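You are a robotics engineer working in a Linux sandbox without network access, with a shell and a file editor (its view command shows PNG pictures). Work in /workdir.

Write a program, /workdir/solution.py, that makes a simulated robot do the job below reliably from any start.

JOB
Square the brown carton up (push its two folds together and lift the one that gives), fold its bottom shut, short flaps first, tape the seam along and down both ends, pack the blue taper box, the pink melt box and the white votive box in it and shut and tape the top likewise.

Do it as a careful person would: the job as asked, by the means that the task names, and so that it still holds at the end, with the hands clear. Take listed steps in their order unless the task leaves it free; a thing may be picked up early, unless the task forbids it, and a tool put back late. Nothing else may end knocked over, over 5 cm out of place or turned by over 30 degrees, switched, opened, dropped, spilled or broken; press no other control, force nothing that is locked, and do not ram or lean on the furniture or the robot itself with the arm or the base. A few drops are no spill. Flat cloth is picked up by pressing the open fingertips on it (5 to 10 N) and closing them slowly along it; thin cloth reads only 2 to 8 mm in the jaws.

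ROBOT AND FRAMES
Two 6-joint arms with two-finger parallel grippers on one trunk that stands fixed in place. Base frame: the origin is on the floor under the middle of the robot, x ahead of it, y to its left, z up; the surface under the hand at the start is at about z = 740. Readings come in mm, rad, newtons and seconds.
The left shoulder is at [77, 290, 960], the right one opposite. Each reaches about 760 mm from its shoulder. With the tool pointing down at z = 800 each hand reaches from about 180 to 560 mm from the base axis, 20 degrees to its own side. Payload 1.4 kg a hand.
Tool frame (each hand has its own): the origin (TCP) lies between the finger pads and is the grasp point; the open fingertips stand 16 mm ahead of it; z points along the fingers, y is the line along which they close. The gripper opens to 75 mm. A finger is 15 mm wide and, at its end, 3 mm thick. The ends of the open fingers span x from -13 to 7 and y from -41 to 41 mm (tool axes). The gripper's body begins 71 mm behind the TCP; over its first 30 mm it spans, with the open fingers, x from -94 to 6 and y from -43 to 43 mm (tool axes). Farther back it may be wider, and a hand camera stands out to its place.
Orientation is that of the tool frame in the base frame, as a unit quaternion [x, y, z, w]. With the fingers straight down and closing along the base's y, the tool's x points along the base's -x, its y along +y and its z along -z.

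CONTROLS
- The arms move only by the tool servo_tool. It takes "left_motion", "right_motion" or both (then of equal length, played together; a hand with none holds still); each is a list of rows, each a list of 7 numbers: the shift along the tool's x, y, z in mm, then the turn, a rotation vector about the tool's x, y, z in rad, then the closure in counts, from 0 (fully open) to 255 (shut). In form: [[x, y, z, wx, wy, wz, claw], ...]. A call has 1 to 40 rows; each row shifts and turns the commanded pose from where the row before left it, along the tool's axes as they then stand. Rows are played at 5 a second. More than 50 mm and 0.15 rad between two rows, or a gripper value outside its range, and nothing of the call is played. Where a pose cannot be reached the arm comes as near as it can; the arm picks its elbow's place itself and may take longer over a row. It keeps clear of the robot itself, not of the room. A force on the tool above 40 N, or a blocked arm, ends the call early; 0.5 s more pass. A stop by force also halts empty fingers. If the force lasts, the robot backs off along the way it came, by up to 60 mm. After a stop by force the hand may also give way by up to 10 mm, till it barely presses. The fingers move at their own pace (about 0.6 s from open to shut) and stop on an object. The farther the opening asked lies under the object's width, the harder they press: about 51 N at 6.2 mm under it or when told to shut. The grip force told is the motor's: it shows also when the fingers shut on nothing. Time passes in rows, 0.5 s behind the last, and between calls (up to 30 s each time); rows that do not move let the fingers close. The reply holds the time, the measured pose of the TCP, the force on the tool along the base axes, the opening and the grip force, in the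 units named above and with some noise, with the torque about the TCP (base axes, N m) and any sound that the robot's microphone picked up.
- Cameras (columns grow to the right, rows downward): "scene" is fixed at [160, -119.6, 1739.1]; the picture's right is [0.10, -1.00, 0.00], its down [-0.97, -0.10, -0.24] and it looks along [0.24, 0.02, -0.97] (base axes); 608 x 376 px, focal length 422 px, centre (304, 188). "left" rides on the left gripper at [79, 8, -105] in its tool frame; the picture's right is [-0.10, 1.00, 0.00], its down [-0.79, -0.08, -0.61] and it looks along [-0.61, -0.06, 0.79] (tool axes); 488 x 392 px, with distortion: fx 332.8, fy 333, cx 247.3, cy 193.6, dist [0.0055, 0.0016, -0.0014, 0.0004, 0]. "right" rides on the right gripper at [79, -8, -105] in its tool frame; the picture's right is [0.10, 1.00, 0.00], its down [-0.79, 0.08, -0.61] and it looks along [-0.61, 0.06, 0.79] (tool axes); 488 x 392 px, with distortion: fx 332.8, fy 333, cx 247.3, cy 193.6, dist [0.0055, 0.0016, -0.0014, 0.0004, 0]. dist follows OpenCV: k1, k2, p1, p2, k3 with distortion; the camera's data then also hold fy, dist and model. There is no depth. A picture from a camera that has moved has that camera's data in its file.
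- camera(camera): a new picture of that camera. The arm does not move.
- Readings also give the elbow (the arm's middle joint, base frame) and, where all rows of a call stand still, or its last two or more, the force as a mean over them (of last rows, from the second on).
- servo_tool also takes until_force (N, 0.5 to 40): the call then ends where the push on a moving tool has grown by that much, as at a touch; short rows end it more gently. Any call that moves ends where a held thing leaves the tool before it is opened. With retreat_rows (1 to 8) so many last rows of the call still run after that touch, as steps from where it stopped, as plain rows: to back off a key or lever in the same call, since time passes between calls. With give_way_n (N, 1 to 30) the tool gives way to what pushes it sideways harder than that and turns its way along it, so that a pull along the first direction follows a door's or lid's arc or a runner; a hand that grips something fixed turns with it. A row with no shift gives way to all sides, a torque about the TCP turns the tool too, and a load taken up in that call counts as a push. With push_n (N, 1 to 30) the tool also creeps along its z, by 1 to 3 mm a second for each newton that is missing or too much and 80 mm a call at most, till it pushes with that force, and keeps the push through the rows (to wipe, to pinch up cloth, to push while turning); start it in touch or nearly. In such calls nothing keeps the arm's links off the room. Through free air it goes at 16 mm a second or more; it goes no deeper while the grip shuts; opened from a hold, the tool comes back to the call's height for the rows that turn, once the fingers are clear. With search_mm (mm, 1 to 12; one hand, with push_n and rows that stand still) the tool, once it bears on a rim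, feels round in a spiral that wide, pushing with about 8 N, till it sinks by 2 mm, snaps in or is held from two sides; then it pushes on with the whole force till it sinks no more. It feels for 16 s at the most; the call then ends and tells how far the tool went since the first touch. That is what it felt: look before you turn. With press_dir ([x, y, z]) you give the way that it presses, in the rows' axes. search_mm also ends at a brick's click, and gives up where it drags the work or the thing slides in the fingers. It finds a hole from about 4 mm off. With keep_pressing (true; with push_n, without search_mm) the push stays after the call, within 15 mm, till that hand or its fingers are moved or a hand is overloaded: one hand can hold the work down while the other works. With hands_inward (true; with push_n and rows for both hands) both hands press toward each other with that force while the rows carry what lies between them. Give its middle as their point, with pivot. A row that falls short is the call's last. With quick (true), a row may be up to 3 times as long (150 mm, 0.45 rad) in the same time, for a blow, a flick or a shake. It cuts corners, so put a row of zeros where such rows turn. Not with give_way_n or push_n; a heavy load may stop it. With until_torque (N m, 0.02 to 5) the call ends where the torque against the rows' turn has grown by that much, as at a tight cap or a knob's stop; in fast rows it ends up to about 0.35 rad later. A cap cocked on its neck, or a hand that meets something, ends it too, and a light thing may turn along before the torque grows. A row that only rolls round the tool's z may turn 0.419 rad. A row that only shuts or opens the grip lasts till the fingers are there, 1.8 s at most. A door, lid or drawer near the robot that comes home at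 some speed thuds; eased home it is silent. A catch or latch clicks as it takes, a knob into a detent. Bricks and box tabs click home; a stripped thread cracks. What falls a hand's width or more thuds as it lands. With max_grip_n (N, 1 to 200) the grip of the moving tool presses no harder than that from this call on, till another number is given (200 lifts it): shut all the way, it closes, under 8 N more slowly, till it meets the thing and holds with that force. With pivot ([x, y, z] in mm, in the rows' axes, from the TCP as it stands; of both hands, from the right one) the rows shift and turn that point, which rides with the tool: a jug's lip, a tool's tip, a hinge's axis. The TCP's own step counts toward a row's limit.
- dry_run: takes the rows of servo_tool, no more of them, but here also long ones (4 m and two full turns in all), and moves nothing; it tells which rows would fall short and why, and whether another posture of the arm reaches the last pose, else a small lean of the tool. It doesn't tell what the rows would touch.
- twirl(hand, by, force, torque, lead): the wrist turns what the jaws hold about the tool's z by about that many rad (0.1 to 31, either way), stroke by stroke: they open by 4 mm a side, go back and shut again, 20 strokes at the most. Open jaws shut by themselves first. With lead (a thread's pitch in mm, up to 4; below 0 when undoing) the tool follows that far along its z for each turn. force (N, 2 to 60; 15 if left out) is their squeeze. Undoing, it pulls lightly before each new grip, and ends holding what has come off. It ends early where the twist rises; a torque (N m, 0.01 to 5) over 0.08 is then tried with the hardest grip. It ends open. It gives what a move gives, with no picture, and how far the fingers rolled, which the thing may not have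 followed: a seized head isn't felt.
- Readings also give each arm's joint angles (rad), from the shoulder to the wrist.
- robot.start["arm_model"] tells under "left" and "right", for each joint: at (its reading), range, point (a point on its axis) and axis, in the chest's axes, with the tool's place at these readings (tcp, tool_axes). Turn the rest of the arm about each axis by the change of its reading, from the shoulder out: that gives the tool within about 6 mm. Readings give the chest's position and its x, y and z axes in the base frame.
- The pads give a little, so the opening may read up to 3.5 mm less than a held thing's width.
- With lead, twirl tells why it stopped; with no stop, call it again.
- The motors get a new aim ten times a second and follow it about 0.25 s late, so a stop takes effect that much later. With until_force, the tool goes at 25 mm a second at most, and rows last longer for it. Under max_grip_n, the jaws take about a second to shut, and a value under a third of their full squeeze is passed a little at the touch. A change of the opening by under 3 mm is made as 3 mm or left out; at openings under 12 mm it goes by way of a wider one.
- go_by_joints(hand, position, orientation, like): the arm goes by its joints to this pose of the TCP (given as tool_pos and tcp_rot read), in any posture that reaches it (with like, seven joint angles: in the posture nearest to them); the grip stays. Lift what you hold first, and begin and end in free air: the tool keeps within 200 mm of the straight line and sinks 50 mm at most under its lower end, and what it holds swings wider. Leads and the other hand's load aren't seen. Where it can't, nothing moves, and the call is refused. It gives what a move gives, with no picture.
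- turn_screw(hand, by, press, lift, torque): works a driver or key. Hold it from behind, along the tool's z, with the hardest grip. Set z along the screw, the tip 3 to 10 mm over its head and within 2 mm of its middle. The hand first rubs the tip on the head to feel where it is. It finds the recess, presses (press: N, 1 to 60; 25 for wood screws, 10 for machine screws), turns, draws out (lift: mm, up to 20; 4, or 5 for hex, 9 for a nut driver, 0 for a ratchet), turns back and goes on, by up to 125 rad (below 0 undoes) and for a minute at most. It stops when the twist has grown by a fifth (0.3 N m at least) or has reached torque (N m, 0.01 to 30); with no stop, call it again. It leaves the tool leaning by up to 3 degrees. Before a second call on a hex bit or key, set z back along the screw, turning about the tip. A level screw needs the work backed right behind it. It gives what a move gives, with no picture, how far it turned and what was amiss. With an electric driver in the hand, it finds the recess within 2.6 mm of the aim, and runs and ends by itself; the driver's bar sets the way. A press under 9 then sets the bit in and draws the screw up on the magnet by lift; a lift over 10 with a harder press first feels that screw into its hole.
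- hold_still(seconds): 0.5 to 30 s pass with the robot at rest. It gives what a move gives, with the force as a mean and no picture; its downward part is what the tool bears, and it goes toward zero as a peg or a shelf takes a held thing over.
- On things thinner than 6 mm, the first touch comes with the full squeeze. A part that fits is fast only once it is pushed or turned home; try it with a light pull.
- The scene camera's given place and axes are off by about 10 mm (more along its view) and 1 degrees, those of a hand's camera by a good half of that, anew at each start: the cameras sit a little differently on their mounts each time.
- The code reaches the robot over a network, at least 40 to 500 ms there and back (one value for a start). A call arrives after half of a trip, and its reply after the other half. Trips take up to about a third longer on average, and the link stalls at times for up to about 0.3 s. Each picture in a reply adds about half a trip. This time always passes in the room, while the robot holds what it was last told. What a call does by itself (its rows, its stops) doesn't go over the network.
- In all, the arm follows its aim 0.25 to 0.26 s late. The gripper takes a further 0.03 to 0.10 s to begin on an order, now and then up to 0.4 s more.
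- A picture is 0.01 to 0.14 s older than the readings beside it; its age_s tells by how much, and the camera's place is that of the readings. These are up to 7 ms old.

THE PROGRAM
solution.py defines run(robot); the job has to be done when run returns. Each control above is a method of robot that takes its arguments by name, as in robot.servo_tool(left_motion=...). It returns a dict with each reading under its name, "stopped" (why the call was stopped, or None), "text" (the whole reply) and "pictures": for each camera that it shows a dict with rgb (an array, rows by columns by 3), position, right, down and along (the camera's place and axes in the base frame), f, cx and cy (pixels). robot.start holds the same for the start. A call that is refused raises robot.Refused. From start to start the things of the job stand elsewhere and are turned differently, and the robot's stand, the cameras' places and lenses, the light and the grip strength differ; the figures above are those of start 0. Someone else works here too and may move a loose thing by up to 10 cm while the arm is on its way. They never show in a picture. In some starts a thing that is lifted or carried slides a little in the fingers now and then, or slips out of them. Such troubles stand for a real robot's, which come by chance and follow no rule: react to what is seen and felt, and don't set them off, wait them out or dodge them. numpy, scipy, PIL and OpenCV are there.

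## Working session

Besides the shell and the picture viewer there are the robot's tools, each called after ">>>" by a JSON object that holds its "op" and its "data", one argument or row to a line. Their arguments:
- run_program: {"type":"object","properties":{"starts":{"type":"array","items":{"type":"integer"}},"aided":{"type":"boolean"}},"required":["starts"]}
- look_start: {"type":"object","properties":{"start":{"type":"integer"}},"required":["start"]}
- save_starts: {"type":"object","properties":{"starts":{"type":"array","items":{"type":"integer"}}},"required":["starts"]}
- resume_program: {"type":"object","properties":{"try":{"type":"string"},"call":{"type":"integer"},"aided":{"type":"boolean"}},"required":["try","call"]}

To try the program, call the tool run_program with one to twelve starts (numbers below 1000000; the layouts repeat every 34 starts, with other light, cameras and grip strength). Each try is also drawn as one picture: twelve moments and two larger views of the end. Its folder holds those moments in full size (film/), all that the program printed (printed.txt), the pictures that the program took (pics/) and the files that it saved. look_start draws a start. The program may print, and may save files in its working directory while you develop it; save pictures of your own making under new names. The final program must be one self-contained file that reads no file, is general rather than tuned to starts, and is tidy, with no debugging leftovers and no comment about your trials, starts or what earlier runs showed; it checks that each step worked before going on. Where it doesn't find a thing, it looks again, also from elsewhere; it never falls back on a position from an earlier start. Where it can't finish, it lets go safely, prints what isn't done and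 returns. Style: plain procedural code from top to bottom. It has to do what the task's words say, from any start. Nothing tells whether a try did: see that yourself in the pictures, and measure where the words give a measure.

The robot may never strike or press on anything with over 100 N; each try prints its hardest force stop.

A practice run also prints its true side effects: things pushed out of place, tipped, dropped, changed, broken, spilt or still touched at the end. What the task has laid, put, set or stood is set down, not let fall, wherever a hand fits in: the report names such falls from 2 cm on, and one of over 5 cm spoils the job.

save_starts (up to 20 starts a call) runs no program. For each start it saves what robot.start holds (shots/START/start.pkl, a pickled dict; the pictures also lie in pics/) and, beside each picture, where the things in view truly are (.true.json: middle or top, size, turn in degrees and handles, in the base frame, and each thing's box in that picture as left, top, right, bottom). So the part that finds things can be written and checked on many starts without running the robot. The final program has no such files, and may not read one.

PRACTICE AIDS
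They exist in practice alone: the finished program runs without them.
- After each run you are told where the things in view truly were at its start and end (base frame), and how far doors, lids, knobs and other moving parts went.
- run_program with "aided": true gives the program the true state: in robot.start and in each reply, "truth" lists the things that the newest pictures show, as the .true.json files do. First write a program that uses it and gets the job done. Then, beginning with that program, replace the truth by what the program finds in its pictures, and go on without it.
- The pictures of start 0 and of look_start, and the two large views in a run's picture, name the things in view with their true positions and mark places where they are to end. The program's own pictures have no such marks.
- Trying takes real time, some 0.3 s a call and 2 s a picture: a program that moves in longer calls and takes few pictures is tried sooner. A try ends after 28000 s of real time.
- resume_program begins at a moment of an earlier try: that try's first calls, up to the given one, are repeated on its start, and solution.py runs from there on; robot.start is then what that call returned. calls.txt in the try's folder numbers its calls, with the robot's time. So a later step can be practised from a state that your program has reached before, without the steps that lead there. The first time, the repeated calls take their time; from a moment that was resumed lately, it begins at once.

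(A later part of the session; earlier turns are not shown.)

```bash
cd /workdir && cat src/a_motion.py
```

```text
"""Squares up a carton, tapes its bottom, packs three boxes into it and tapes its top.

Lengths are in mm, angles in degrees (joint readings in rad) and forces in newtons.
"""
import math
from contextlib import suppress
from functools import partial
from itertools import product

import cv2
import numpy as np
from scipy.optimize import least_squares
from scipy.spatial.transform import Rotation

HANDS = ('left', 'right')
X, Y, Z = np.eye(3)
TABLE = 740.0

LINK = {}   # the robot, its newest readings and what it has heard
ARM = {}    # for each hand: its kinematic model
HAND = {}   # for each hand: what it was last told and what it holds
ROOM = {}   # what has been found in the room


class Trouble(Exception):
    """A step did not work."""


def check(good, complaint):
    if not good:
        raise Trouble(complaint)


# ---------------------------------------------------------------- geometry

def vec(*values):
    return np.array(values, float)


def cos(degrees):
    return math.cos(math.radians(degrees))


def sin(degrees):
    return math.sin(math.radians(degrees))


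def norm(v):
    return float(np.linalg.norm(v))


def unit(v):
    return np.asarray(v, float) / norm(v)


def level(point):
    """The place on the table under a point."""
    return vec(point[0], point[1], TABLE)


def heading(degrees):
    return vec(cos(degrees), sin(degrees), 0)


def bearing(v):
    return math.degrees(math.atan2(v[1], v[0]))


def wrap(degrees, period=360):
    return (degrees + period / 2) % period - period / 2


def frame(z, x):
    """Axes with the given z, and with x as near the given one as it can be."""
    z = unit(z)
    x = unit(x - z * (x @ z))
    return np.column_stack([x, np.cross(z, x), z])


def matrix(turn):
    return cv2.Rodrigues(np.asarray(turn, float))[0]


def rotvec(R):
    return Rotation.from_matrix(R).as_rotvec()


def about(axis, degrees):
    return matrix(unit(axis) * math.radians(degrees))


def between(a, b, share):
    return a[0] + (b[0] - a[0]) * share, a[1] @ matrix(rotvec(a[1].T @ b[1]) * share)


def steps(a, b, shift, turn):
    """How many steps of at most this shift and turn (rad) lead from one pose to another."""
    return max(1, math.ceil(max(norm(a[0] - b[0]) / shift, norm(rotvec(a[1].T @ b[1])) / turn) - 1e-6))


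# ---------------------------------------------------------------- kinematics

JOINTS = [0, 1, 3, 4, 5, 6]
TCP = np.zeros(3)                                         # the grasp point, tool frame
TIP = vec(-3, 0, 16)                                      # middle of the fingertips, tool frame
STIFFNESS = vec(80, 80, 80, 10, 10, 10)                   # of the joints, N m / rad
FRICTION = vec(0.58, 0.78, 0.64, 0.22, 0.19, 0.16)        # of unloaded joints, N m
BINDING = vec(0.16, 0.16, 0.16, 0.03, 0.03, 0.03)         # share of a joint's load that adds to its friction
ELBOW = 0.52                                              # the least bend at which the arm still follows well, rad
SAG = 0.04                                                # share of the arm's weight that the motors leave unborne
EXACT = np.zeros(15)   # an arm's errors: of its six joints, of its base's place, of its camera's place and turn


def load_arms(start):
    chest = vec(*start['chest position'])
    for hand in HANDS:
        model = start['arm_model'][hand]
        ARM[hand] = dict(at=np.array(model['at'])[JOINTS], range=np.array(model['range'])[JOINTS],
                         points=np.array(model['point'])[JOINTS] + chest,
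                         axes=np.array([unit(a) for a in np.array(model['axis'])[JOINTS]]),
                         p=vec(*model['tcp']) + chest, R=np.array(model['tool_axes']).T, errors=EXACT)
        HAND[hand] = dict(claw=0, load=None, held=[])
        anchor(hand)


def forward(hand, q, errors=None):
    """Tool position, tool axes, joint points and joint axes where the joints read q."""
    arm = ARM[hand]
    errors = arm['errors'] if errors is None else errors
    R, shift, points, axes = np.eye(3), errors[6:9], [], []
    for point, axis, angle in zip(arm['points'], arm['axes'], q + np.radians(errors[:6]) - arm['at']):
        points.append(R @ point + shift)
        axes.append(R @ axis)
        R = R @ matrix(axis * angle)
        shift = points[-1] - R @ point
    return R @ arm['p'] + shift, R @ arm['R'], np.array(points), np.array(axes)


def inverse(hand, p, R, q, rounds=40):
    """Joint angles near q that reach a pose, and by how much they miss it."""
    low, high = ARM[hand]['range'].T
    for _ in range(rounds):
        now, axes_now, points, axes = forward(hand, q)
        miss = np.r_[p - now, 200 * rotvec(R @ axes_now.T)]
        if norm(miss) < 0.1:
            break
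        slope = np.vstack([np.cross(axes, now - points).T, 200 * axes.T])
        change = np.linalg.solve(slope.T @ slope + 30 * np.eye(6), slope.T @ miss)
        q = np.clip(q + change * min(1, 0.4 / np.abs(change).max()), low + 0.02, high - 0.02)
    return q, norm(miss)


def shoulder(hand):
    return ARM[hand]['points'][0]


def facing(hand, p, roll=0.0):
    """Joint angles with the arm turned toward a point and the hand pointing down."""
    turn = math.radians(bearing(p - shoulder(hand))) * ARM[hand]['axes'][0][2]
    return vec(turn, 0.4, 1.4, 1.0, math.pi / 2, roll)


def best_posture(hand, point, R, on, weights, margin):
    """Joint angles, clear of their limits, that bring the tool's point `on` to `point` in axes near R."""
    low, high = ARM[hand]['range'].T
    low, high = low + math.radians(margin), high - math.radians(margin)
    low[2] = ELBOW

    def miss(q, weigh):
        p, axes = forward(hand, q)[:2]
        return np.r_[p + axes @ on - point, weigh @ rotvec(axes @ R.T)]

    def slope(q, weigh):
        p, tool_axes, points, axes = forward(hand, q)
        return np.vstack([np.cross(axes, p + tool_axes @ on - points).T, weigh @ axes.T])

    q = facing(hand, point)
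    for scale in (60, 6):
        q = least_squares(miss, q, slope, (low, high), xtol=1e-3, ftol=1e-4, max_nfev=60, args=(scale * np.diag(weights) @ R.T,)).x
    return q


def nearest(hand, point, R, on=TIP, weights=(1, 1, 1), margin=8):
    """The axes nearest to R in which the arm brings the tool's point `on` to `point`."""
    return forward(hand, best_posture(hand, point, R, on, weights, margin))[1]


def posture(hand, p, R):
    """Joint angles that reach a pose, or None."""
    for roll in (0, -1.5, 1.5, None):
        start = best_posture(hand, p, R, TCP, (20, 20, 20), 2) if roll is None else facing(hand, p, roll)
        q, miss = inverse(hand, p, R, start, 30)
        if miss < 3:
            return q
    return None


# ---------------------------------------------------------------- motion

def call(control, **arguments):
    reply = getattr(LINK['robot'], control)(**arguments)
    if 'left_tool_pos' in reply:
        LINK['now'] = reply
    LINK['heard'] += str(reply.get('heard', ''))
    return reply


def joints(hand):
    return np.array(LINK['now'][hand + '_joint angles'])[JOINTS]


def reading(hand):
    now = LINK['now']
    return joints(hand), vec(*now[hand + '_tool_pos']), Rotation.from_quat(now[hand + '_tcp_rot']).as_matrix()


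def corrected(hand, q, p, R, errors=None):
    """Where the tool truly is at these readings."""
    read, true = forward(hand, q, EXACT), forward(hand, q, errors)
    return p + true[0] - read[0], true[1] @ read[1].T @ R


def pose(hand):
    return corrected(hand, *reading(hand))


def place(hand, on=TIP):
    p, R = pose(hand)
    return p + R @ on


def opening(hand):
    return LINK['now'][hand + '_gripper_width']


def claw(gap):
    return round(255 * (1 - gap / 75))


def way(point, R, force=None, gap=None, on=TIP):
    """A waypoint: the tool's point `on` lies at `point` and pushes with `force`, the jaws `gap` apart."""
    return point - R @ on, R, None if gap is None else claw(gap), None if force is None else (force, on)


def leads(hand, q, push):
    """How far the soft joints have to be led to bear their load and to push, and how much farther to move."""
    p, R, points, axes = forward(hand, q)
    weight, torque = np.zeros(6), np.zeros(6)
    for last, middle, force in ((2, points[1:3].mean(axis=0), 13), (3, points[2:4].mean(axis=0), 10),
                                (6, p + R @ vec(-35, 0, -140), 15)):
        weight[:last] += np.cross(axes, middle - points)[:last, 2] * force / 1000
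    for burden in (HAND[hand]['load'], push):
        if burden is not None:
            torque += np.cross(axes, p + R @ burden[1] - points) @ burden[0] / 1000
    return (torque + SAG * weight) / STIFFNESS, (FRICTION + BINDING * np.abs(weight + torque)) / STIFFNESS


def anchor(hand):
    """Makes the pose that the arm reads its commanded pose, from which all later rows count."""
    q, p, R = reading(hand)
    HAND[hand].update(told=q, aim=(p, R), push=None, anchored=False)
    with suppress(LINK['robot'].Refused):
        call('go_by_joints', hand=hand, position=p.tolist(), orientation=Rotation.from_matrix(R).as_quat().tolist(),
             like=LINK['now'][hand + '_joint angles'])
        HAND[hand]['anchored'] = True
    adopt(hand)


def adopt(hand, normals=(), on=TIP):
    """Lets the next move start from where the hand has got to, so that it makes up what is missing.

    Along the normals of what the point `on` presses against, the goal stays, and so does the force.
    """
    state = HAND[hand]
    p, R = pose(hand)
    for normal in normals:
        p = p + normal * (normal @ (state['goal'][0] + state['goal'][1] @ on - p - R @ on))
    q = inverse(hand, p, R, joints(hand))[0]
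    lead, friction = leads(hand, q, state['push'])
    trail = np.clip((state['told'] - q - lead) / friction, -1, 1)
    state.update(goal=(p, R), q=q, trail=trail, extra=state['told'] - q - lead - friction * trail)


def blend(a, b, share):
    if a is None and b is None:
        return None
    a, b = a or (0 * b[0], b[1]), b or (0 * a[0], a[1])
    return a[0] + (b[0] - a[0]) * share, a[1] + (b[1] - a[1]) * share


def advance(hand, last, goal, **changes):
    """The state in which the hand is at a goal near the last one."""
    q, miss = inverse(hand, *goal, last['q'])
    check(miss < 20, 'a pose is out of reach')
    state = dict(last, goal=goal, q=q, trail=np.clip(last['trail'] + (q - last['q']) / 0.002, -1, 1), **changes)
    lead, friction = leads(hand, q, state['push'])
    low, high = ARM[hand]['range'].T
    told = np.clip(q + lead + friction * state['trail'] + state['extra'], low + 0.005, high - 0.005)
    return dict(state, told=told, aim=forward(hand, told, EXACT)[:2])


def plan(ways, shift, turn, swing, free):
    """The states that the hands pass through, one for each row."""
    states = {hand: [dict(HAND[hand])] for hand in ways}
    for index in range(len(next(iter(ways.values())))):
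        starts = {hand: states[hand][-1] for hand in ways}
        ends = {hand: (*ways[hand][index], None, None)[:4] for hand in ways}
        count = max(steps(starts[hand]['goal'], ends[hand], shift, turn) for hand in ways)
        if swing:
            arcs = {hand: posture(hand, *ends[hand][:2]) for hand in ways}
            check(all(q is not None for q in arcs.values()), 'a pose is out of reach')
            count = max(count, *(int(np.abs(arcs[hand] - starts[hand]['q']).max() / (1.3 * turn)) for hand in ways))
        for share in np.arange(1, count + 1) / count:
            news = {}
            for hand in ways:
                start, (_, _, jaws, push) = starts[hand], ends[hand]
                if swing:
                    goal = forward(hand, start['q'] + (arcs[hand] - start['q']) * share)[:2]
                else:
                    goal = between(start['goal'], ends[hand], share)
                news[hand] = advance(hand, states[hand][-1], goal, push=blend(start['push'], push, share),
                                     extra=start['extra'] * (1 - share * free), claw=start['claw'] if jaws is None else jaws)
            parts = max(steps(states[hand][-1]['aim'], news[hand]['aim'], 48, 0.145) for hand in ways)
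            for hand, new in news.items():
                aim = states[hand][-1]['aim']
                states[hand] += [dict(new, aim=between(aim, new['aim'], (k + 1) / parts)) for k in range(parts)]
    return states


def row(a, b, jaws):
    return [*(a[1].T @ (b[0] - a[0])).tolist(), *rotvec(a[1].T @ b[1]).tolist(), jaws]


def servo(**arguments):
    reply = call('servo_tool', **arguments)
    if reply['stopped'] or 'out of reach' in reply['text']:
        for hand in HANDS:
            anchor(hand)
        raise Trouble(reply['stopped'] or 'a move fell short')
    for hand in HANDS:
        check(HAND[hand]['load'] is None or opening(hand) > 15, 'the %s hand has lost its load' % hand)


def play(ways, shift=30, turn=0.11, rest=1, swing=False, free=False, **options):
    """Plays each hand's waypoints, in straight lines or (swing) by the joints, and rests for some rows."""
    states = plan(ways, shift, turn, swing, free)
    for hand in ways:
        states[hand] += states[hand][-1:] * rest
    for first in range(0, len(states[hand]) - 1, 40):
        rows = {}
        for hand in ways:
            part = states[hand][first:first + 41]
            rows[hand + '_motion'] = [row(a['aim'], b['aim'], b['claw']) for a, b in zip(part, part[1:])]
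            HAND[hand] = dict(part[-1])
        servo(**rows, **options)


def press_on(ways, **options):
    """Like play, but from where the hands are: what holds them up meets more force with every call."""
    for hand in ways:
        adopt(hand)
    play(ways, **options)


def move(ways, **options):
    """Like play, but through free air: it drops the force that was built up before."""
    for hand in ways:
        if not HAND[hand]['anchored']:
            anchor(hand)
    press_on(ways, free=True, **options)


def wedge(hand, end, normals=(), **options):
    """Presses on among flaps. They spring about between the jaws, so a stop for a thing that has left these does not count."""
    for _ in range(4):
        try:
            adopt(hand, normals)
            return play({hand: [end]}, shift=8, **options)
        except Trouble as trouble:
            check('left the tool' in str(trouble), str(trouble))


def grip(hand, gap, force=200):
    """Works the jaws in place and gives their opening."""
    HAND[hand]['claw'] = claw(gap)
    servo(**{hand + '_motion': [[0] * 6 + [claw(gap)]] * 3}, max_grip_n=force)
    return opening(hand)


def let_go(hand, gap):
    HAND[hand].update(load=None, held=[])
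    grip(hand, gap)


def lift_off(hand, rise):
    """Raises the hand straight up."""
    point, R = place(hand), pose(hand)[1]
    move({hand: [way(point + Z * up, nearest(hand, point + Z * up, R)) for up in (rise / 3, rise * 2 / 3, rise)]})


# ---------------------------------------------------------------- ways through free air

FINGER = [(-3, 0, 8, 10), (-15, 3, -20, 22), (-15, 12, -55, 25), (-50, 12, -60, 25), (-80, 15, -62, 20)]
PALM = [(-44, 0, -110, 45), (-44, 0, -170, 45), (40, 0, -120, 12), (93, 0, -118, 22)]


def balls(hand, q, gap=None):
    """Middles and radii of balls that fill the hand, what it holds and the arm."""
    p, R, points, _ = forward(hand, q)
    half = (75 * (1 - HAND[hand]['claw'] / 255) if gap is None else gap) / 2
    fingers = [(x, side * (half + y), z, r) for side in (-1, 1) for x, y, z, r in FINGER]
    tool = np.array(fingers + PALM + HAND[hand]['held'], float)
    links = [points[k] + (points[k + 1] - points[k]) * share for k in (1, 2) for share in (0.3, 0.55, 0.8, 1)]
    return np.vstack([p + tool[:, :3] @ R.T, links, points[4]]), np.r_[tool[:, 3], [45] * 9]


def clearance(hand, q, gap=None):
    """How far the arm stays from the table, the other arm, the robot's shelf and the carton."""
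    middles, radii = balls(hand, q, gap)
    other = HANDS[hand == 'left']
    others, sizes = balls(other, HAND[other]['q'])
    room = np.minimum(middles[:, 2] - TABLE, (np.linalg.norm(middles[:, None] - others, axis=2) - sizes - 20).min(axis=1))
    for middle, along, half, top in [(vec(60, 0, 0), X, (100, 500), 870), *ROOM.get('blocks', [])]:
        offset = middles - middle
        out = np.column_stack([np.abs(offset @ along) - half[0], np.abs(offset @ np.cross(Z, along)) - half[1],
                               middles[:, 2] - top])
        room = np.minimum(room, np.linalg.norm(np.maximum(out, 0), axis=1) + np.minimum(out.max(axis=1), 0))
    return (room - radii).min()


def raised(hand, q, rise):
    """Joint angles that hold the tool higher up, turned as little as may be."""
    p, R = forward(hand, q)[:2]
    up, miss = inverse(hand, p + Z * rise, R, q, 15)
    if miss < 1 and up[2] > min(q[2], 0.6) - 0.01 and abs(up[3]) < max(1.42, abs(q[3]) + 0.01):
        return up
    up = q.copy()
    for _ in range(12):
        now, _, points, axes = forward(hand, up)
        slope = np.cross(axes, now - points).T[:, :3]
        up[:3] += 0.7 * np.linalg.solve(slope.T @ slope + 100 * np.eye(3), slope.T @ (p + Z * rise - now))
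        up[2] = max(up[2], min(q[2], 0.6))
    low, high = ARM[hand]['range'].T
    return np.clip(up, low + 0.05, high - 0.05)


def free_rises(hand, q):
    """The postures straight above q, by their rise, from the first that is clear of everything."""
    above = {rise: raised(hand, q, rise) for rise in range(0, 281, 40)}
    room = {rise: min(clearance(hand, up), 5) for rise, up in above.items()}
    return {rise: up for rise, up in above.items() if rise >= max(room, key=room.get)}


def route(hand, end):
    """Waypoints that lead up, over and down to a pose."""
    first, last = joints(hand), posture(hand, *end[:2])
    check(last is not None, 'a pose is out of reach')
    ups, downs = (free_rises(hand, q) for q in (first, last))
    spare = [clearance(hand, q) - 3 for q in (first, last)]
    low = [forward(hand, q)[0][2] - 3 for q in (first, last)]
    best = None
    for up, down in sorted(((a, b) for a in ups for b in downs), key=sum):
        worst = 0
        for share in np.linspace(0, 1, 17):
            q = ups[up] + (downs[down] - ups[up]) * share
            need = min(25, spare[0] + 100 * share + up, spare[1] + 100 * (1 - share) + down)
            height = min(TABLE + 130, low[0] + 900 * share + up, low[1] + 900 * (1 - share) + down)
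            worst = min(worst, clearance(hand, q) - need, forward(hand, q)[0][2] - height)
            if best is not None and worst <= best[0]:
                break
        if best is None or worst > best[0]:
            best = worst, [forward(hand, q)[:2] for q, rise in ((ups[up], up), (downs[down], down)) if rise]
        if worst >= 0:
            break
    return best[1] + [end]


def travel(hand, end):
    """Goes through free air to a waypoint."""
    path = route(hand, end)
    try:
        move({hand: path}, swing=True)
    except Trouble:
        check(HAND[hand]['load'] is None, 'the %s hand was held up with its load' % hand)
        park(hand)
        move({hand: route(hand, end)}, swing=True)


def arch(hand, end, on, rise):
    """Goes to a waypoint with the tool's point `on` on a flat arch, while the tool turns as the joints would turn it."""
    first, last = joints(hand), posture(hand, *end[:2])
    check(last is not None, 'a pose is out of reach')
    start, path = place(hand, on), []
    for share in np.arange(1, 6) / 6:
        point = start + (end[0] + end[1] @ on - start) * share + Z * rise * sin(180 * share)
        path.append(way(point, nearest(hand, point, forward(hand, first + (last - first) * share)[1], on), on=on))
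    move({hand: path + [end]})


def park(*hands):
    """Turns the arms aside, out of the scene camera's view of the table."""
    ways = {}
    for hand in hands or HANDS:
        out = heading(90 if hand == 'left' else -100)
        end = level(shoulder(hand)) + out * 290 + Z * 300, frame(out * sin(20) - Z * cos(20), -out)
        if norm(pose(hand)[0] - end[0]) > 40:
            ways[hand] = route(hand, end)
    count = max(map(len, ways.values()), default=0)
    if ways:
        move({hand: path + path[-1:] * (count - len(path)) for hand, path in ways.items()}, shift=45, turn=0.13, rest=0, swing=True)
```

```bash
cd /workdir && cat src/c_steps.py | sed -n 1,290p
```

```text
# ---------------------------------------------------------------- the flat carton

def drag_flat(flat, middle, yaw):
    """Slides the flat carton with a fingertip of each hand pressing on it."""
    def spot(hand, share):
        turned = flat['yaw'] + wrap(yaw - flat['yaw']) * share
        return flat['middle'] + (middle - flat['middle']) * share + about(Z, turned) @ spots[hand]

    def touch(hand, share, height, force=None, offset=0):
        point = spot(hand, share) + Z * height + offset
        out = heading(bearing(point - shoulder(hand)))
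        return way(point, nearest(hand, point, frame(-Z, -out)), force, 0)

    halfway = about(Z, -(flat['yaw'] + wrap(yaw - flat['yaw']) / 2))
    nearer = np.clip(min(flat['middle'][0], middle[0]) - 370, 0, 50)
    spots = {hand: np.clip(halfway @ vec(-nearer, side, 0), (-150, -100, 0), (150, 100, 0)) for hand, side in zip(HANDS, (125, -125))}
    for hand in HANDS:
        travel(hand, touch(hand, 0, 50))
    move({hand: [touch(hand, 0, 14)] for hand in HANDS})
    play({hand: [touch(hand, 0, 9, -Z * 3), touch(hand, 0, 9, -Z * 8)] for hand in HANDS}, shift=5)
    lag = {hand: level(place(hand)) - level(spot(hand, 0)) for hand in HANDS}
    for shares in ((0.25, 0.5), (0.75, 1), (1,), (1,)):
        missing = {hand: level(spot(hand, shares[-1]) + lag[hand]) - level(place(hand)) for hand in HANDS}
        if shares == (1,) and max(map(norm, missing.values())) < 8:
            break
        for hand in HANDS:
            adopt(hand, [Z])
        play({hand: [touch(hand, share, 9, unit(missing[hand]) * 2.5 - Z * 8, lag[hand]) for share in shares]
              for hand in HANDS}, shift=12)
    for hand in HANDS:
        adopt(hand, [Z])
    tips = {hand: place(hand) + Z * 45 for hand in HANDS}
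    play({hand: [way(tips[hand], nearest(hand, tips[hand], pose(hand)[1]))] for hand in HANDS}, shift=15)


def pin_lower_layer(flat):
    """Stands the left fingertip on the lower flap, where it outreaches the upper one or that has risen from it."""
    right, ahead = heading(flat['yaw']), heading(flat['yaw'] + 90)
    tilt = 38 if flat['open'] > 17 else 30
    pin = frame(right * sin(14) - Z * cos(tilt) + ahead * sin(tilt), ahead * 0.42 - right)
    edge = flat['middle'] - right * 60 - ahead * (DEPTH / 2 + FLAP)
    if flat['open'] > 17:
        seat = edge + ahead * min(flat['open'] - 4, 22) + Z * BOARD
        travel('left', way(edge - ahead * 25 + Z * 50, pin, gap=0))
        move(dict(left=[way(edge + ahead * 6 + Z * 20, pin)]))
        play(dict(left=[way(seat, pin, -Z * force) for force in (2, 7, 14)]), shift=6)
        return seat, pin

    spot, foot = flat['middle'] - right * 50 + ahead * 45, edge - ahead * 20
    down = nearest('right', spot + Z * 75, frame(-Z - right * 0.45, right))
    travel('left', way(foot + Z * 50, pin, gap=0))
    travel('right', way(spot + Z * 75, down, gap=0))
    move(dict(left=[way(foot + Z * 14, pin)], right=[way(spot + Z * 18, down)]))
    play(dict(left=[way(foot, pin, -Z * force) for force in (0, 4, 10)],
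              right=[way(spot + Z * 9, down, -Z * force) for force in (3, 10, 19)]), shift=5)
    edge[2], height = place('left')[2], 8
    for _ in range(4):
        move(dict(left=[way(edge - ahead * back + Z * height, pin) for back in (18, 13)]), shift=6)
        press_on(dict(left=[way(edge - ahead * 7 + Z * height, pin)]), shift=3)
        play(dict(left=[way(edge + ahead * 11 + Z * height, pin)]), shift=2.5)
        seat = edge + ahead * ((place('left') - edge) @ ahead + 7) + Z * 4
        play(dict(left=[way(seat, pin, ahead * push - Z * force) for push, force in ((2, 3), (3, 7), (2.5, 13))]), shift=3)
        level_found = place('left')[2] - edge[2]
        if 0.85 < level_found < 6:
            lift_off('right', 40)
            return seat, pin
        height += -3 if level_found > 4 else 2
        move(dict(left=[way(place('left') + Z * 3 - ahead * 3, pin), way(edge - ahead * 22 + Z * 14, pin)]), shift=6)
    raise Trouble('the fingertip missed the lower flap')


def square_up(flat):
    """Holds the lower layer down with a fingertip, pushes the far fold toward the other and lifts it."""
    right, ahead = heading(flat['yaw']), heading(flat['yaw'] + 90)
    crease, ajar = flat['middle'] + right * 35, flat['open'] > 17

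    def fold(angle, force=0.0, out=0, up=0):
        radius = np.interp(angle, [15, 45], [139 if ajar else 148, 132]) + out
        lean = np.interp(angle, [0, 15, 60], [25, 25, 50])
        point = crease + right * radius * cos(angle) + Z * (radius * sin(angle) + up)
        R = frame(-right * sin(lean) - Z * cos(lean), -ahead) @ about(Z, np.interp(angle, [75, 120], [0, -35]))
        return way(point - ahead * np.interp(angle, [15, 90], [55, 62]), R, -right * force, 0)

    def hold(angle):
        return way(seat, pin, ahead * 1.5 + right * min(angle / 15, 3) - Z * min(14 + angle / 6, 19))

    seat, pin = pin_lower_layer(flat)
    foot, reached = place('left'), flat['open'] - 12 if ajar else 0
    if ajar:
        travel('right', fold(reached + 8, out=32, up=45))
        move(dict(right=[fold(reached, out=32)]))
        play(dict(right=[fold(reached, 1), fold(reached + 6, 3)]), shift=7)
        reached += 6
    else:
        travel('right', fold(0, out=22, up=45))
        move(dict(right=[fold(0, out=22, up=12)]))
        play(dict(right=[fold(0, out=20, up=-2)]), shift=8)
        play(dict(right=[fold(0, 2, out=-4), fold(0, 4, out=-4)]), shift=6)
        crease = crease + right * ((place('right') - crease) @ right - 148)
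        adopt('right', [right, Z])
        play(dict(right=[fold(*step) for step in ((0, 4.5), (4, 4.5), (8, 4.5), (16, 4))]), shift=6)
    for stage in ((25, 35), (45, 55), (65, 75), (85, 95), (105, 115, 125), (135, 143, 150)):
        angles = [angle for angle in stage if angle > reached]
        if angles and place('left')[2] > foot[2] - 3.5 and norm(place('left') - foot) < 25:
            play(dict(right=[fold(angle, np.interp(angle, [25, 45], [3, 1.5])) for angle in angles],
                      left=[hold(angle) for angle in angles]), shift=7, rest=0)
            reached = angles[-1]
    play(dict(right=[fold(angle) for angle in np.arange(reached, reached / 3 - 1, -10)]), shift=15)
    p, R = pose('right')
    move(dict(right=[(p + right * out + Z * up, R) for out, up in ((20, 10), (40, 30), (60, 60))]), rest=0)
    p, R = pose('left')
    move(dict(left=[(p + Z * 12, R), (p + Z * 28 - ahead * 22, R), (p + Z * 90 - ahead * 28 - right * 60, R)]), rest=0)


def stand_up(flat, middle, yaw):
    """Takes the squared carton by the edge of its upper flap and stands it with that flap on top."""
    def hold(crease, azimuth, pitch, back=0, gap=None):
        down, side = heading(azimuth) * cos(pitch) - Z * sin(pitch), heading(azimuth - 90)
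        fingers = down * cos(30) - side * sin(30)
        return way(crease - down * 42 + side * 15 - fingers * back, frame(fingers, side), gap=gap, on=TCP)

    first, last, tall = flat['yaw'] + 90, yaw + 90, DEPTH + FLAP
    start = (flat['middle'] + heading(flat['yaw']) * WIDTH * (cos(flat['open']) - 0.5) - heading(first) * DEPTH / 2
             + Z * (5 + WIDTH * sin(flat['open'])))
    end = middle + Z * tall + heading(last) * (WIDTH / 2 + 2)
    travel('right', hold(start + Z * 10, first, 26, 105, 75))
    move(dict(right=[hold(start - Z * 20, first, 26, 70)]))
    move(dict(right=[hold(start - Z * 16, first, 26, 40), hold(start - Z * 8, first, 26)]))
    play(dict(right=[hold(start - Z * 4, first, 26, gap=37), hold(start, first, 26, gap=0)]), rest=4, max_grip_n=200)
    if opening('right') < 1:
        move(dict(right=[hold(start, first, 26, 105, 50)]))
        raise Trouble('the flap was missed')
    stations = (0.05, 40, 225), (0.2, 60, 248), (0.4, 85, tall + 49), (0.6, 96, tall + 24), (1, 96, tall + 14)
    play(dict(right=[hold(level(start + (end - start) * share) + Z * height, first + wrap(last - first) * share, pitch)
                     for share, pitch, height in stations]), shift=20)
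    play(dict(right=[hold(end, last, 92)]), shift=8)
    grip('right', 45)
    lift_off('right', 75)


# ---------------------------------------------------------------- the standing carton

RAMP = vec(-25, 0, -3)    # on the sloping back of the shut fingers
HOLLOW = vec(-58, 0, -42)   # farther up, where that back is hollow


def sides(carton):
    """Directions toward the standing carton's near end and toward its near side."""
    return heading(carton['yaw']), heading(carton['yaw'] + 90)


def top_of(carton):
    return vec(*carton['middle'][:2], carton['rim'])


def hinge(carton, name):
    """The point of an upper flap's crease at which it is worked, and the way in which the flap folds."""
    along, across = sides(carton)
    sign = 1 if name.startswith('near') else -1
    if name.endswith('end'):
        return top_of(carton) + along * sign * LENGTH / 2 - Z * BOARD, -sign * heading(carton['yaw'] + carton['shear'])
    return top_of(carton) + heading(carton['yaw'] + 90 + carton['shear']) * sign * WIDTH / 2 + along * 25, -sign * across


def carry(carton, middle, yaw):
    """Slides the open carton to another place, holding it by its near long flap."""
    def hold(share, up=0, gap=None):
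        turned = carton['yaw'] + wrap(yaw - carton['yaw']) * share
        point = top_of(carton) + (middle - carton['middle']) * share + heading(turned + 90) * (WIDTH / 2 + 2) + Z * (48 + up)
        return way(point, nearest('right', point, frame(-Z, camera * heading(turned)), TCP), gap=gap, on=TCP)

    camera = np.sign(heading(carton['yaw'] + wrap(yaw - carton['yaw']) / 2) @ (shoulder('right') - middle))
    travel('right', hold(0, 65, 56))
    move(dict(right=[hold(0)]))
    check(grip('right', 0) > 1, 'the flap was missed')
    move(dict(right=[hold(share, 2) for share in (0.25, 0.5, 0.75, 1)]), shift=15)
    press_on(dict(right=[hold(1, 2)]))
    grip('right', 40)
    lift_off('right', 75)


def nip(point, yaw, tilt, roll, gap, out=0, force=0, lift=0):
    """Waypoints for both hands with their fingertips on the carton's long walls, on either side of a point."""
    along, ways = heading(yaw), {}
    for hand, outward in (('left', np.cross(along, Z)), ('right', np.cross(Z, along))):
        tip = point + outward * (WIDTH / 2 + BOARD + 3 + out)
        R = frame(-outward * cos(tilt) - Z * sin(tilt), Z * sin(roll) + along * cos(roll))
        ways[hand] = [way(tip, nearest(hand, tip, R, weights=(1, 1, 0.2), margin=6), Z * lift - outward * force, gap)]
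    return ways


def align(carton, middle, yaw):
    """Slides and turns the closed carton between the open fingers of both hands."""
    start, end = carton['middle'] + Z * 115, middle + Z * 115
    for hand in HANDS:
        travel(hand, nip(start + Z * 25, carton['yaw'], 30, 90, 60, 40)[hand][0])
    move(nip(start, carton['yaw'], 30, 90, 60, 12))
    for turned, shifted in ((0, 0), (0.33, 0), (0.67, 0), (1, 0.2), (1, 1)):
        play(nip(start + (end - start) * shifted, carton['yaw'] + (yaw - carton['yaw']) * turned, 30, 90, 60, 0, 5), shift=10, rest=0)
    play(nip(end, yaw, 30, 90, 60), shift=5)
    move(nip(end + Z * 10, yaw, 30, 90, 60, 40))


def turn_over(carton):
    """Nips the carton near its middle of mass, lifts it, rolls it over and sets it down."""
    def at(up, tilt, roll, out=0, force=0):
        return nip(carton['middle'] + Z * up, carton['yaw'], tilt, roll, 0, out, force, 0.7 * (up > 110 and force > 0))

    for hand in HANDS:
        travel(hand, at(140, 18, -98, 45)[hand][0])
    move(at(102, 13, -98, 10))
    for force in (2, 13):
        play(at(102, 13, -98, 0, force), shift=5)
    for step in ((135, 11, -98), (168, 9, -90), (168, 9, -45), (168, 9, 0), (160, 9, 40), (135, 10, 60), (110, 12, 66), (92, 14, 70)):
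        play(at(*step, 0, 13), shift=8, turn=0.08, rest=0)
    play(at(84, 21, 72, 0, 6), shift=5)
    move(at(90, 24, 72, 12), shift=5)
    move(at(125, 26, 72, 45), shift=15)


def flap_edge(crease, inward, angle):
    """The outer edge of a flap that is bent in by an angle."""
    return crease + inward * (76 * sin(angle) - 2 * cos(angle)) + Z * (76 * cos(angle) + 2 * sin(angle))


def stroke(hand, inward, point, tilt, force=None, on=RAMP):
    """A waypoint with the back of the shut fingers over a flap, and their tips toward its crease."""
    return way(point, nearest(hand, point, frame(-Z * cos(tilt) - inward * sin(tilt), -inward), on), force, 0, on)


def fold_flap(hand, carton, name):
    """Presses a standing flap over by its edge with the sloping back of the fingers, then flat with their tips."""
    crease, inward = hinge(carton, name)
    at, edge = partial(stroke, hand, inward), partial(flap_edge, crease, inward)
    tilt = 37 if name.endswith('end') else 33
    travel(hand, at(edge(0) - inward * 8 + Z * 34, tilt))
    move({hand: [at(edge(0) - inward * 8 + Z * 10, tilt)]})
    for angle, push, press in ((0, 1, 4), (14, 2, 8), (28, 2, 8), (42, 2, 8), (56, 1, 8), (70, 0, 9)):
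        press_on({hand: [at(edge(angle), tilt, inward * push - Z * press)]}, shift=8)
    check(place(hand)[2] < crease[2] + 56, 'the flap at the %s did not give' % name)
    tip, presses = vec(*place(hand)[:2], crease[2]), ()
    if name.endswith('end'):
        presses = (8, 5, 0, 10), (0, 11, 0, 11), (-10, 17, 0, 10), (-16, 22, 0, 8)
    elif name == 'near side':
        tip, presses = crease + inward * 46, ((16, 6, 3, 9), (4, 12, 1.5, 11), (0, 16, 0, 12))
    for up, lean, push, press in presses:
        adopt(hand, [Z])
        play({hand: [at(tip + Z * up, tilt - lean, inward * push - Z * press, TIP)]}, shift=8)
    rise = ((15, 5, 20, -Z * 2), (45, 12, 20, None)) if presses else ((35, 10, 30, -Z * 2), (65, 20, 25, None))
    move({hand: [at(tip + Z * up - inward * back, lean, force, TIP) for up, back, lean, force in (*rise, (105, 18, 15, None))]},
         shift=10, rest=0)


def flatten_flap(carton, name):
    """Presses a half-folded long flap flat by its edge, so that it springs back less."""
    crease, inward = hinge(carton, name)

    def at(angle, tilt, press=0, up=0):
        return stroke('left', inward, flap_edge(crease, inward, angle) + Z * up, tilt, -Z * press, HOLLOW)

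    travel('left', at(35, 32, up=45))
    move(dict(left=[at(35, 32, up=10)]))
    for station in ((40, 33, 3), (55, 35, 6), (70, 38, 8), (82, 41, 9), (90, 44, 9)):
        press_on(dict(left=[at(*station)]), shift=8)
    reached = place('left', HOLLOW)[2] - crease[2]
    move(dict(left=[at(70, 38, 3), at(50, 34), at(45, 30, up=55)]), shift=10, rest=0)
    check(reached < 25, 'the flap at the %s did not give' % name)


def crease_flap(carton, name):
    """Squeezes a half-folded short flap toward the inside of its wall, so that it stays down."""
    crease, inward = hinge(carton, name)
    across = unit(np.cross(Z, inward))
    across = across * np.sign(across @ sides(carton)[1])

    def at(outer, gap, up, press=0):
        point = crease + inward * (gap / 2 - outer) + across * 42 + Z * up
        return way(point, nearest('right', point, frame(across * 0.08 - Z, across)), -Z * press, gap)

    travel('right', at(15, 58, 95))
    move(dict(right=[at(15, 58, 50)]))
    for outer, gap, up, press in ((15, 58, 28, 2), (15, 58, 8, 6), (14, 57, -12, 7), (9, 50, -30, 6), (6, 44, -44, 4)):
        wedge('right', at(outer, gap, up, press), [Z])
        check(place('right')[2] < crease[2] + up + 22, 'the fingers did not get astride the wall')
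    for gap in (34, 24):
        wedge('right', at(5, gap, -46, 3), [Z], rest=3, max_grip_n=25)
    squeezed = opening('right')
    for station in ((6, 36, -44, 2), (8, 44, -30, 1), (10, 50, -10), (12, 52, 30), (12, 52, 100)):
```

```bash
cd /workdir && cat src/c_steps.py | sed -n 291,540p
```

```text
        wedge('right', at(*station), [Z], rest=0, free=True)
    check(squeezed < 41, 'the flap at the %s did not give' % name)


def shove_contents(carton):
    """Spreads the fingers between the far end and the upper boxes, which moves these under the near flap."""
    crease, inward = hinge(carton, 'far end')
    across = sides(carton)[1]

    def at(inside, height, lean, gap=0, push=0):
        point = level(crease + inward * inside + across * 30) + Z * height
        R = frame(across * 0.08 - Z * cos(lean) - inward * sin(lean), across)
        return way(point, nearest('right', point, R), inward * push, gap)

    travel('right', at(45, 200, 15))
    move(dict(right=[at(30, 140, 25), at(12, 95, 28)]))
    move(dict(right=[at(7, 70, 28), at(7, 52, 28)]))
    check(place('right')[2] < TABLE + 63, 'the fingers did not get behind the boxes')
    for step in ((16, 54, 24, 20, 1), (26, 58, 22, 45, 1), (40, 62, 20, 75, 1), (62, 62, 3, 68, 2)):
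        press_on(dict(right=[at(*step)]), shift=6, rest=2)
    move(dict(right=[at(58, 75, 4, 20), at(55, 130, 5, 0), at(55, 200, 5)]), shift=15)


def hold_shut(carton, taped):
    """Presses both long flaps flat with the left fingers astride the seam, and keeps them so."""
    along = sides(carton)[0]
    point = top_of(carton) + along * 55
    R = frame(-along * sin(35) - Z * cos(35), along)
    travel('left', way(point + Z * 100, R, gap=40 if taped else 75))
    move(dict(left=[way(point + Z * (14 if taped else 55), R)]))
    closing = ((4, 40, 4), (4, 40, 10)) if taped else ((38, 75, 3), (28, 64, 8), (18, 46, 12), (8, 40, 13))
    for height, gap, force in (*closing, (4, 40, 15)):
        wedge('left', way(point + Z * height, R, -Z * force, gap), rest=2)
    check(abs(place('left')[2] - point[2] - 4) < 14, 'the long flaps did not close')


# ---------------------------------------------------------------- the boxes

WEIGHTS = dict(blue=1.5, pink=1.2, white=1.5)


def on_box(box, grasp, up=0.0, gap=None):
    """The left fingers astride a box; the grasp gives their place along it, their height and their tilt."""
    ahead, height, pitch = grasp
    along = heading(box['yaw'])
    point = box['middle'] + along * ahead + Z * (height + up)
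    R = frame(along * sin(pitch) - Z * cos(pitch), along)
    return way(point, nearest('left', point, R, weights=(1.5, 0.5, 1.5), margin=5), gap=gap)


def within_reach(box):
    return on_box(box, (0, 10, 0), 30)[1][2, 2] < -cos(7)


def hook_box(box):
    """Draws a box nearer with the fingertips behind its far side."""
    length, width, height = SIZES[box['name']]
    base = level(shoulder('left'))
    out = unit(box['middle'] - base)
    along, across = (v * np.sign(v @ out) for v in (heading(box['yaw']), heading(box['yaw'] + 90)))
    home = unit(vec(ROOM['front'] + 100, ROOM['left'] - 170, TABLE) - box['middle'])
    if along @ home < -cos(25) and norm(box['middle'] + along * length / 2 - base) < 665:
        spot, pull = box['middle'] + along * (length / 2 + 20), -along
    else:
        spots = [box['middle'] - along * back + across * (width / 2 + 20) for back in np.linspace(0, length / 2 - 16, 5)]
        spot = min(spots, key=lambda spot: max(norm(spot - base), 705))
        pull = unit(home - across)

    def at(pulled, up):
        point = spot + pull * pulled + Z * up
        return way(point, nearest('left', point, frame(-Z, np.cross(out, Z)), weights=(0.25, 0.25, 0.5), margin=14), gap=0)

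    far = np.clip(norm(box['middle'] - base) - 465, 80, 130)
    travel('left', at(10, height + 45))
    move(dict(left=[at(0, height + 12), at(0, height - 14), at(far / 2, height - 15), at(far, height - 16),
                    at(far - 8, height + 10), at(far - 5, height + 60)]), shift=12)


def take_box(name, ahead=0, pitch=0, depth=20):
    """Picks a box up from the table and gives the grasp; it looks again and draws the box nearer as it has to."""
    length, width, height = SIZES[name]
    grasp, doubted = (ahead, max(height - depth, 9), pitch), False
    for _ in range(12):
        box, seen = ROOM[name], None
        if within_reach(box):
            travel('left', on_box(box, (60, height + 80, 0), gap=75))
            seen = find_box(shoot('left'), name, box['middle'], 110)
        else:
            hook_box(box)
        ROOM[name] = seen or seek_box(name)
        if not seen or norm(seen['middle'] - box['middle']) > 25:
            continue
        travel('left', on_box(seen, grasp, 45, min(75, width + 22)))
        still = find_box(shoot('left'), name, seen['middle'], 110)
        if not doubted and not (still and norm(still['middle'] - seen['middle']) < 12):
            doubted = True
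            continue
        move(dict(left=[on_box(seen, grasp)]), shift=15)
        if place('left')[2] < TABLE + grasp[1] + 6 and abs(grip('left', 0, 25) - width) < 6:
            (p, R), along = pose('left'), heading(seen['yaw'])
            inside = [(*(R.T @ (seen['middle'] + along * share * (length / 2 - 22) + Z * height / 2 - p)), 32) for share in (-1, 0, 1)]
            tip = place('left') - seen['middle']
            taken = tip @ along, tip[2], math.degrees(math.asin(R[:, 2] @ along))
            HAND['left'].update(load=(Z * WEIGHTS[name], np.array(inside[1][:3])), held=inside, taken=(seen, taken))
            move(dict(left=[on_box(seen, taken, 70)]), shift=15)
            return taken
        let_go('left', 75)
        lift_off('left', 70)
    raise Trouble('the %s box could not be picked up' % name)


def lay_box(box, grasp):
    travel('left', on_box(box, grasp, 60))
    move(dict(left=[on_box(box, grasp, 12), on_box(box, grasp, -1)]), shift=12)
    let_go('left', SIZES[box['name']][1] + 10)
    ROOM[box['name']] = box
    move(dict(left=[on_box(box, grasp, 65)]))


def lower_box(box, grasp, rim, slide):
    """Lowers the held box into the carton and slides it from there to its place."""
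    start = dict(box, middle=box['middle'] - slide)
    clear = rim + FLAP + 20 - box['middle'][2]
    travel('left', on_box(start, grasp, clear))
    for up in np.linspace(clear, 6, 4)[1:]:
        move(dict(left=[on_box(start, grasp, up)]), shift=12)
        check((place('left') - start['middle'])[2] < grasp[1] + up + 15, 'the %s box caught on something' % box['name'])
    for _ in range(4):
        if (on_box(box, grasp)[0] - pose('left')[0]) @ slide > 2.5 * norm(slide):
            press_on(dict(left=[on_box(box, grasp, 5)]), shift=6)
    move(dict(left=[on_box(box, grasp, -1)]), shift=8)
    let_go('left', SIZES[box['name']][1] + 10)
    move(dict(left=[on_box(box, grasp, up) for up in np.linspace(0, clear, 5)[1:]]), shift=15, rest=0)


# ---------------------------------------------------------------- the tape gun
# Its frame: origin in the roller, x along the handle toward the roller, y toward the roll of tape.

HUB = vec(-109, 62, -29)                                                      # on the table under the roll's middle
GUN = ((-280, 35, 22), (-109, 62, 60), (-50, 20, 32), (0, 0, 28))             # balls that fill it
TO_SHIFT = vec(-205, 35, 0), frame(X * sin(18) - Z * cos(18), -X)             # grasps: the tool's place and axes
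TO_TAPE = vec(-210, 35, 6), frame(X * sin(20) - Z * cos(20), X)


def on_gun(gun, grasp, back=0, up=0, gap=None):
    axes = about(Z, gun['yaw'])
    R = axes @ grasp[1]
    return way(gun['middle'] + axes @ (grasp[0] - HUB) - R[:, 2] * back + Z * up, R, gap=gap, on=TCP)


def take_gun(gun, grasp, rise):
    travel('right', on_gun(gun, grasp, 85, gap=60))
    move(dict(right=[on_gun(gun, grasp)]))
    check(abs(grip('right', 0) - 21.5) < 5, "the tape gun's handle was missed")
    inside = [(*(grasp[1].T @ (vec(x, y, 0) - grasp[0])), r) for x, y, r in GUN]
    HAND['right'].update(load=(Z * 4, np.array(inside[1][:3])), held=inside, taken=(gun, grasp))
    play(dict(right=[on_gun(gun, grasp, up=rise)]))


def lay_gun(gun, grasp):
    move(dict(right=[on_gun(gun, grasp, up=15)]))
    HAND['right'].update(load=None, held=[])
    play(dict(right=[on_gun(gun, grasp)]), shift=6)
    let_go('right', 60)
    ROOM['gun'] = dict(gun, name='gun')
    move(dict(right=[on_gun(gun, grasp, 90)]))


def steady(carton):
    """Moves the left hand from the seam onto the far long flap, where it holds the carton down."""
    along, across = sides(carton)
    point, R = place('left'), pose('left')[1]
    move(dict(left=[way(point, R), way(point + Z * 25 + along * 10, R, gap=0)]), shift=10)
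    point = top_of(carton) + Z * BOARD / 2 + along * 45 - across * 58
    R = nearest('left', point, frame(-0.45 * along + 0.5 * across - 0.7 * Z, along))
    move(dict(left=[way(point + Z * 25, R), way(point + Z * 6, R)]))
    play(dict(left=[way(point, R, -Z * 4)]))
    adopt('left', [Z])
    play(dict(left=[way(point, R, -Z * force) for force in (9, 14, 18)]))


def tape_seam(carton):
    """Rolls tape up the far end, along the seam and down the near end, and cuts it. True if it ran in one piece."""
    along = sides(carton)[0]
    top = top_of(carton) + Z * BOARD / 2
    roller, deck = TO_TAPE[1].T @ -TO_TAPE[0], 12.5
    wall = LENGTH / 2 + BOARD + deck

    def at(ahead, up, slope, push=0.0, press=0.0):
        nose = -(along * cos(slope) + Z * sin(slope))
        R = frame(np.cross(nose, Z * cos(slope) - along * sin(slope)), nose) @ TO_TAPE[1]
        return way(top + along * ahead + Z * up, R, along * push - Z * press, on=roller)

    def roll(*stations):
        LINK['heard'] = ''
        for station in stations:
            adopt('right', [along, Z], roller)
            play(dict(right=[at(*station)]), shift=6, turn=0.05)
        return LINK['heard']

    def fly(*stations):
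        move(dict(right=[at(*station) for station in stations]), shift=8)

    def reached(direction):
        return (place('right', roller) - top) @ direction

    arch('right', at(-wall - 54, -45, 86), roller, 45)
    fly((-wall - 25, -55, 86))
    roll((-wall, -55, 86, 1), (-wall, -55, 86, 3.5))
    shift = along * (reached(along) + wall - 2)
    top = top + shift
    for force in (4.5, 5.5, 6.5):
        if 'rip' in roll((-wall, -55, 86, force)):
            break
    force += 0.5
    begun = roll((-wall, -41, 86, force, -1))
    legs = [roll((-wall, -30, 85, force, -1), (-wall, -20, 84, force - 1, -1))]
    if 'rip' not in begun + legs[0]:
        fly((-wall - 30, -18, 84), (-wall - 45, 60, 84))
        raise Trouble('the tape did not stick')
    for up in range(-8, 35, 7):
        if reached(along) < -wall + 10:
            legs[0] += roll((-wall, up, 80, 4, -1))
    landing = np.clip(reached(along), -92, -80)
    fly((reached(along), reached(Z) + 6, 78), (landing, deck + 8, 77))
    legs.append(roll((landing, deck, 76, 0, 2), (landing, deck, 76, 0, 4)))
    top = top + Z * (reached(Z) - deck)
    legs[1] += roll((landing, deck, 76, 0, force), (-62, deck, 78, 1, force), (-40, deck, 78, 1, force))
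    steady(carton)
    for ahead, slope in ((-15, 75), (15, 68), (45, 55), (65, 45), (78, 38)):
        legs[1] += roll((ahead, deck, slope, 0, force))
        top = top + Z * (reached(Z) - deck + 2) * 0.7
    top = top - shift * 0.35
    for ahead in (86, 93, 99, 105):
        if reached(along) < 93:
            legs[1] += roll((ahead, deck, 36, 0, force + 1))
    roll((96, deck + 3, 36))
    fly((96, deck + 6, 36), (wall + 12, deck + 4, 34), (wall + 12, -12, 34))
    legs.append(roll((wall, -12, 34, -1.5), (wall, -12, 34, -3.5)))
    top = top + along * (reached(along) - wall + 2)
    legs[2] += roll((wall, -12, 34, -force), (wall, -32, 34, -force, 1))
    roll((wall, -52, 34, -force, 1), (wall, -52, 48, -3), (wall + 20, -52, 50))
    fly((wall + 20, 50, 50))
    move(dict(right=[at(wall + 45, 50, 50), at(wall + 45, 150, 50)]), shift=15)
    lift_off('left', 60)
    return all('rip' in heard and 'snap' not in heard for heard in legs)
```

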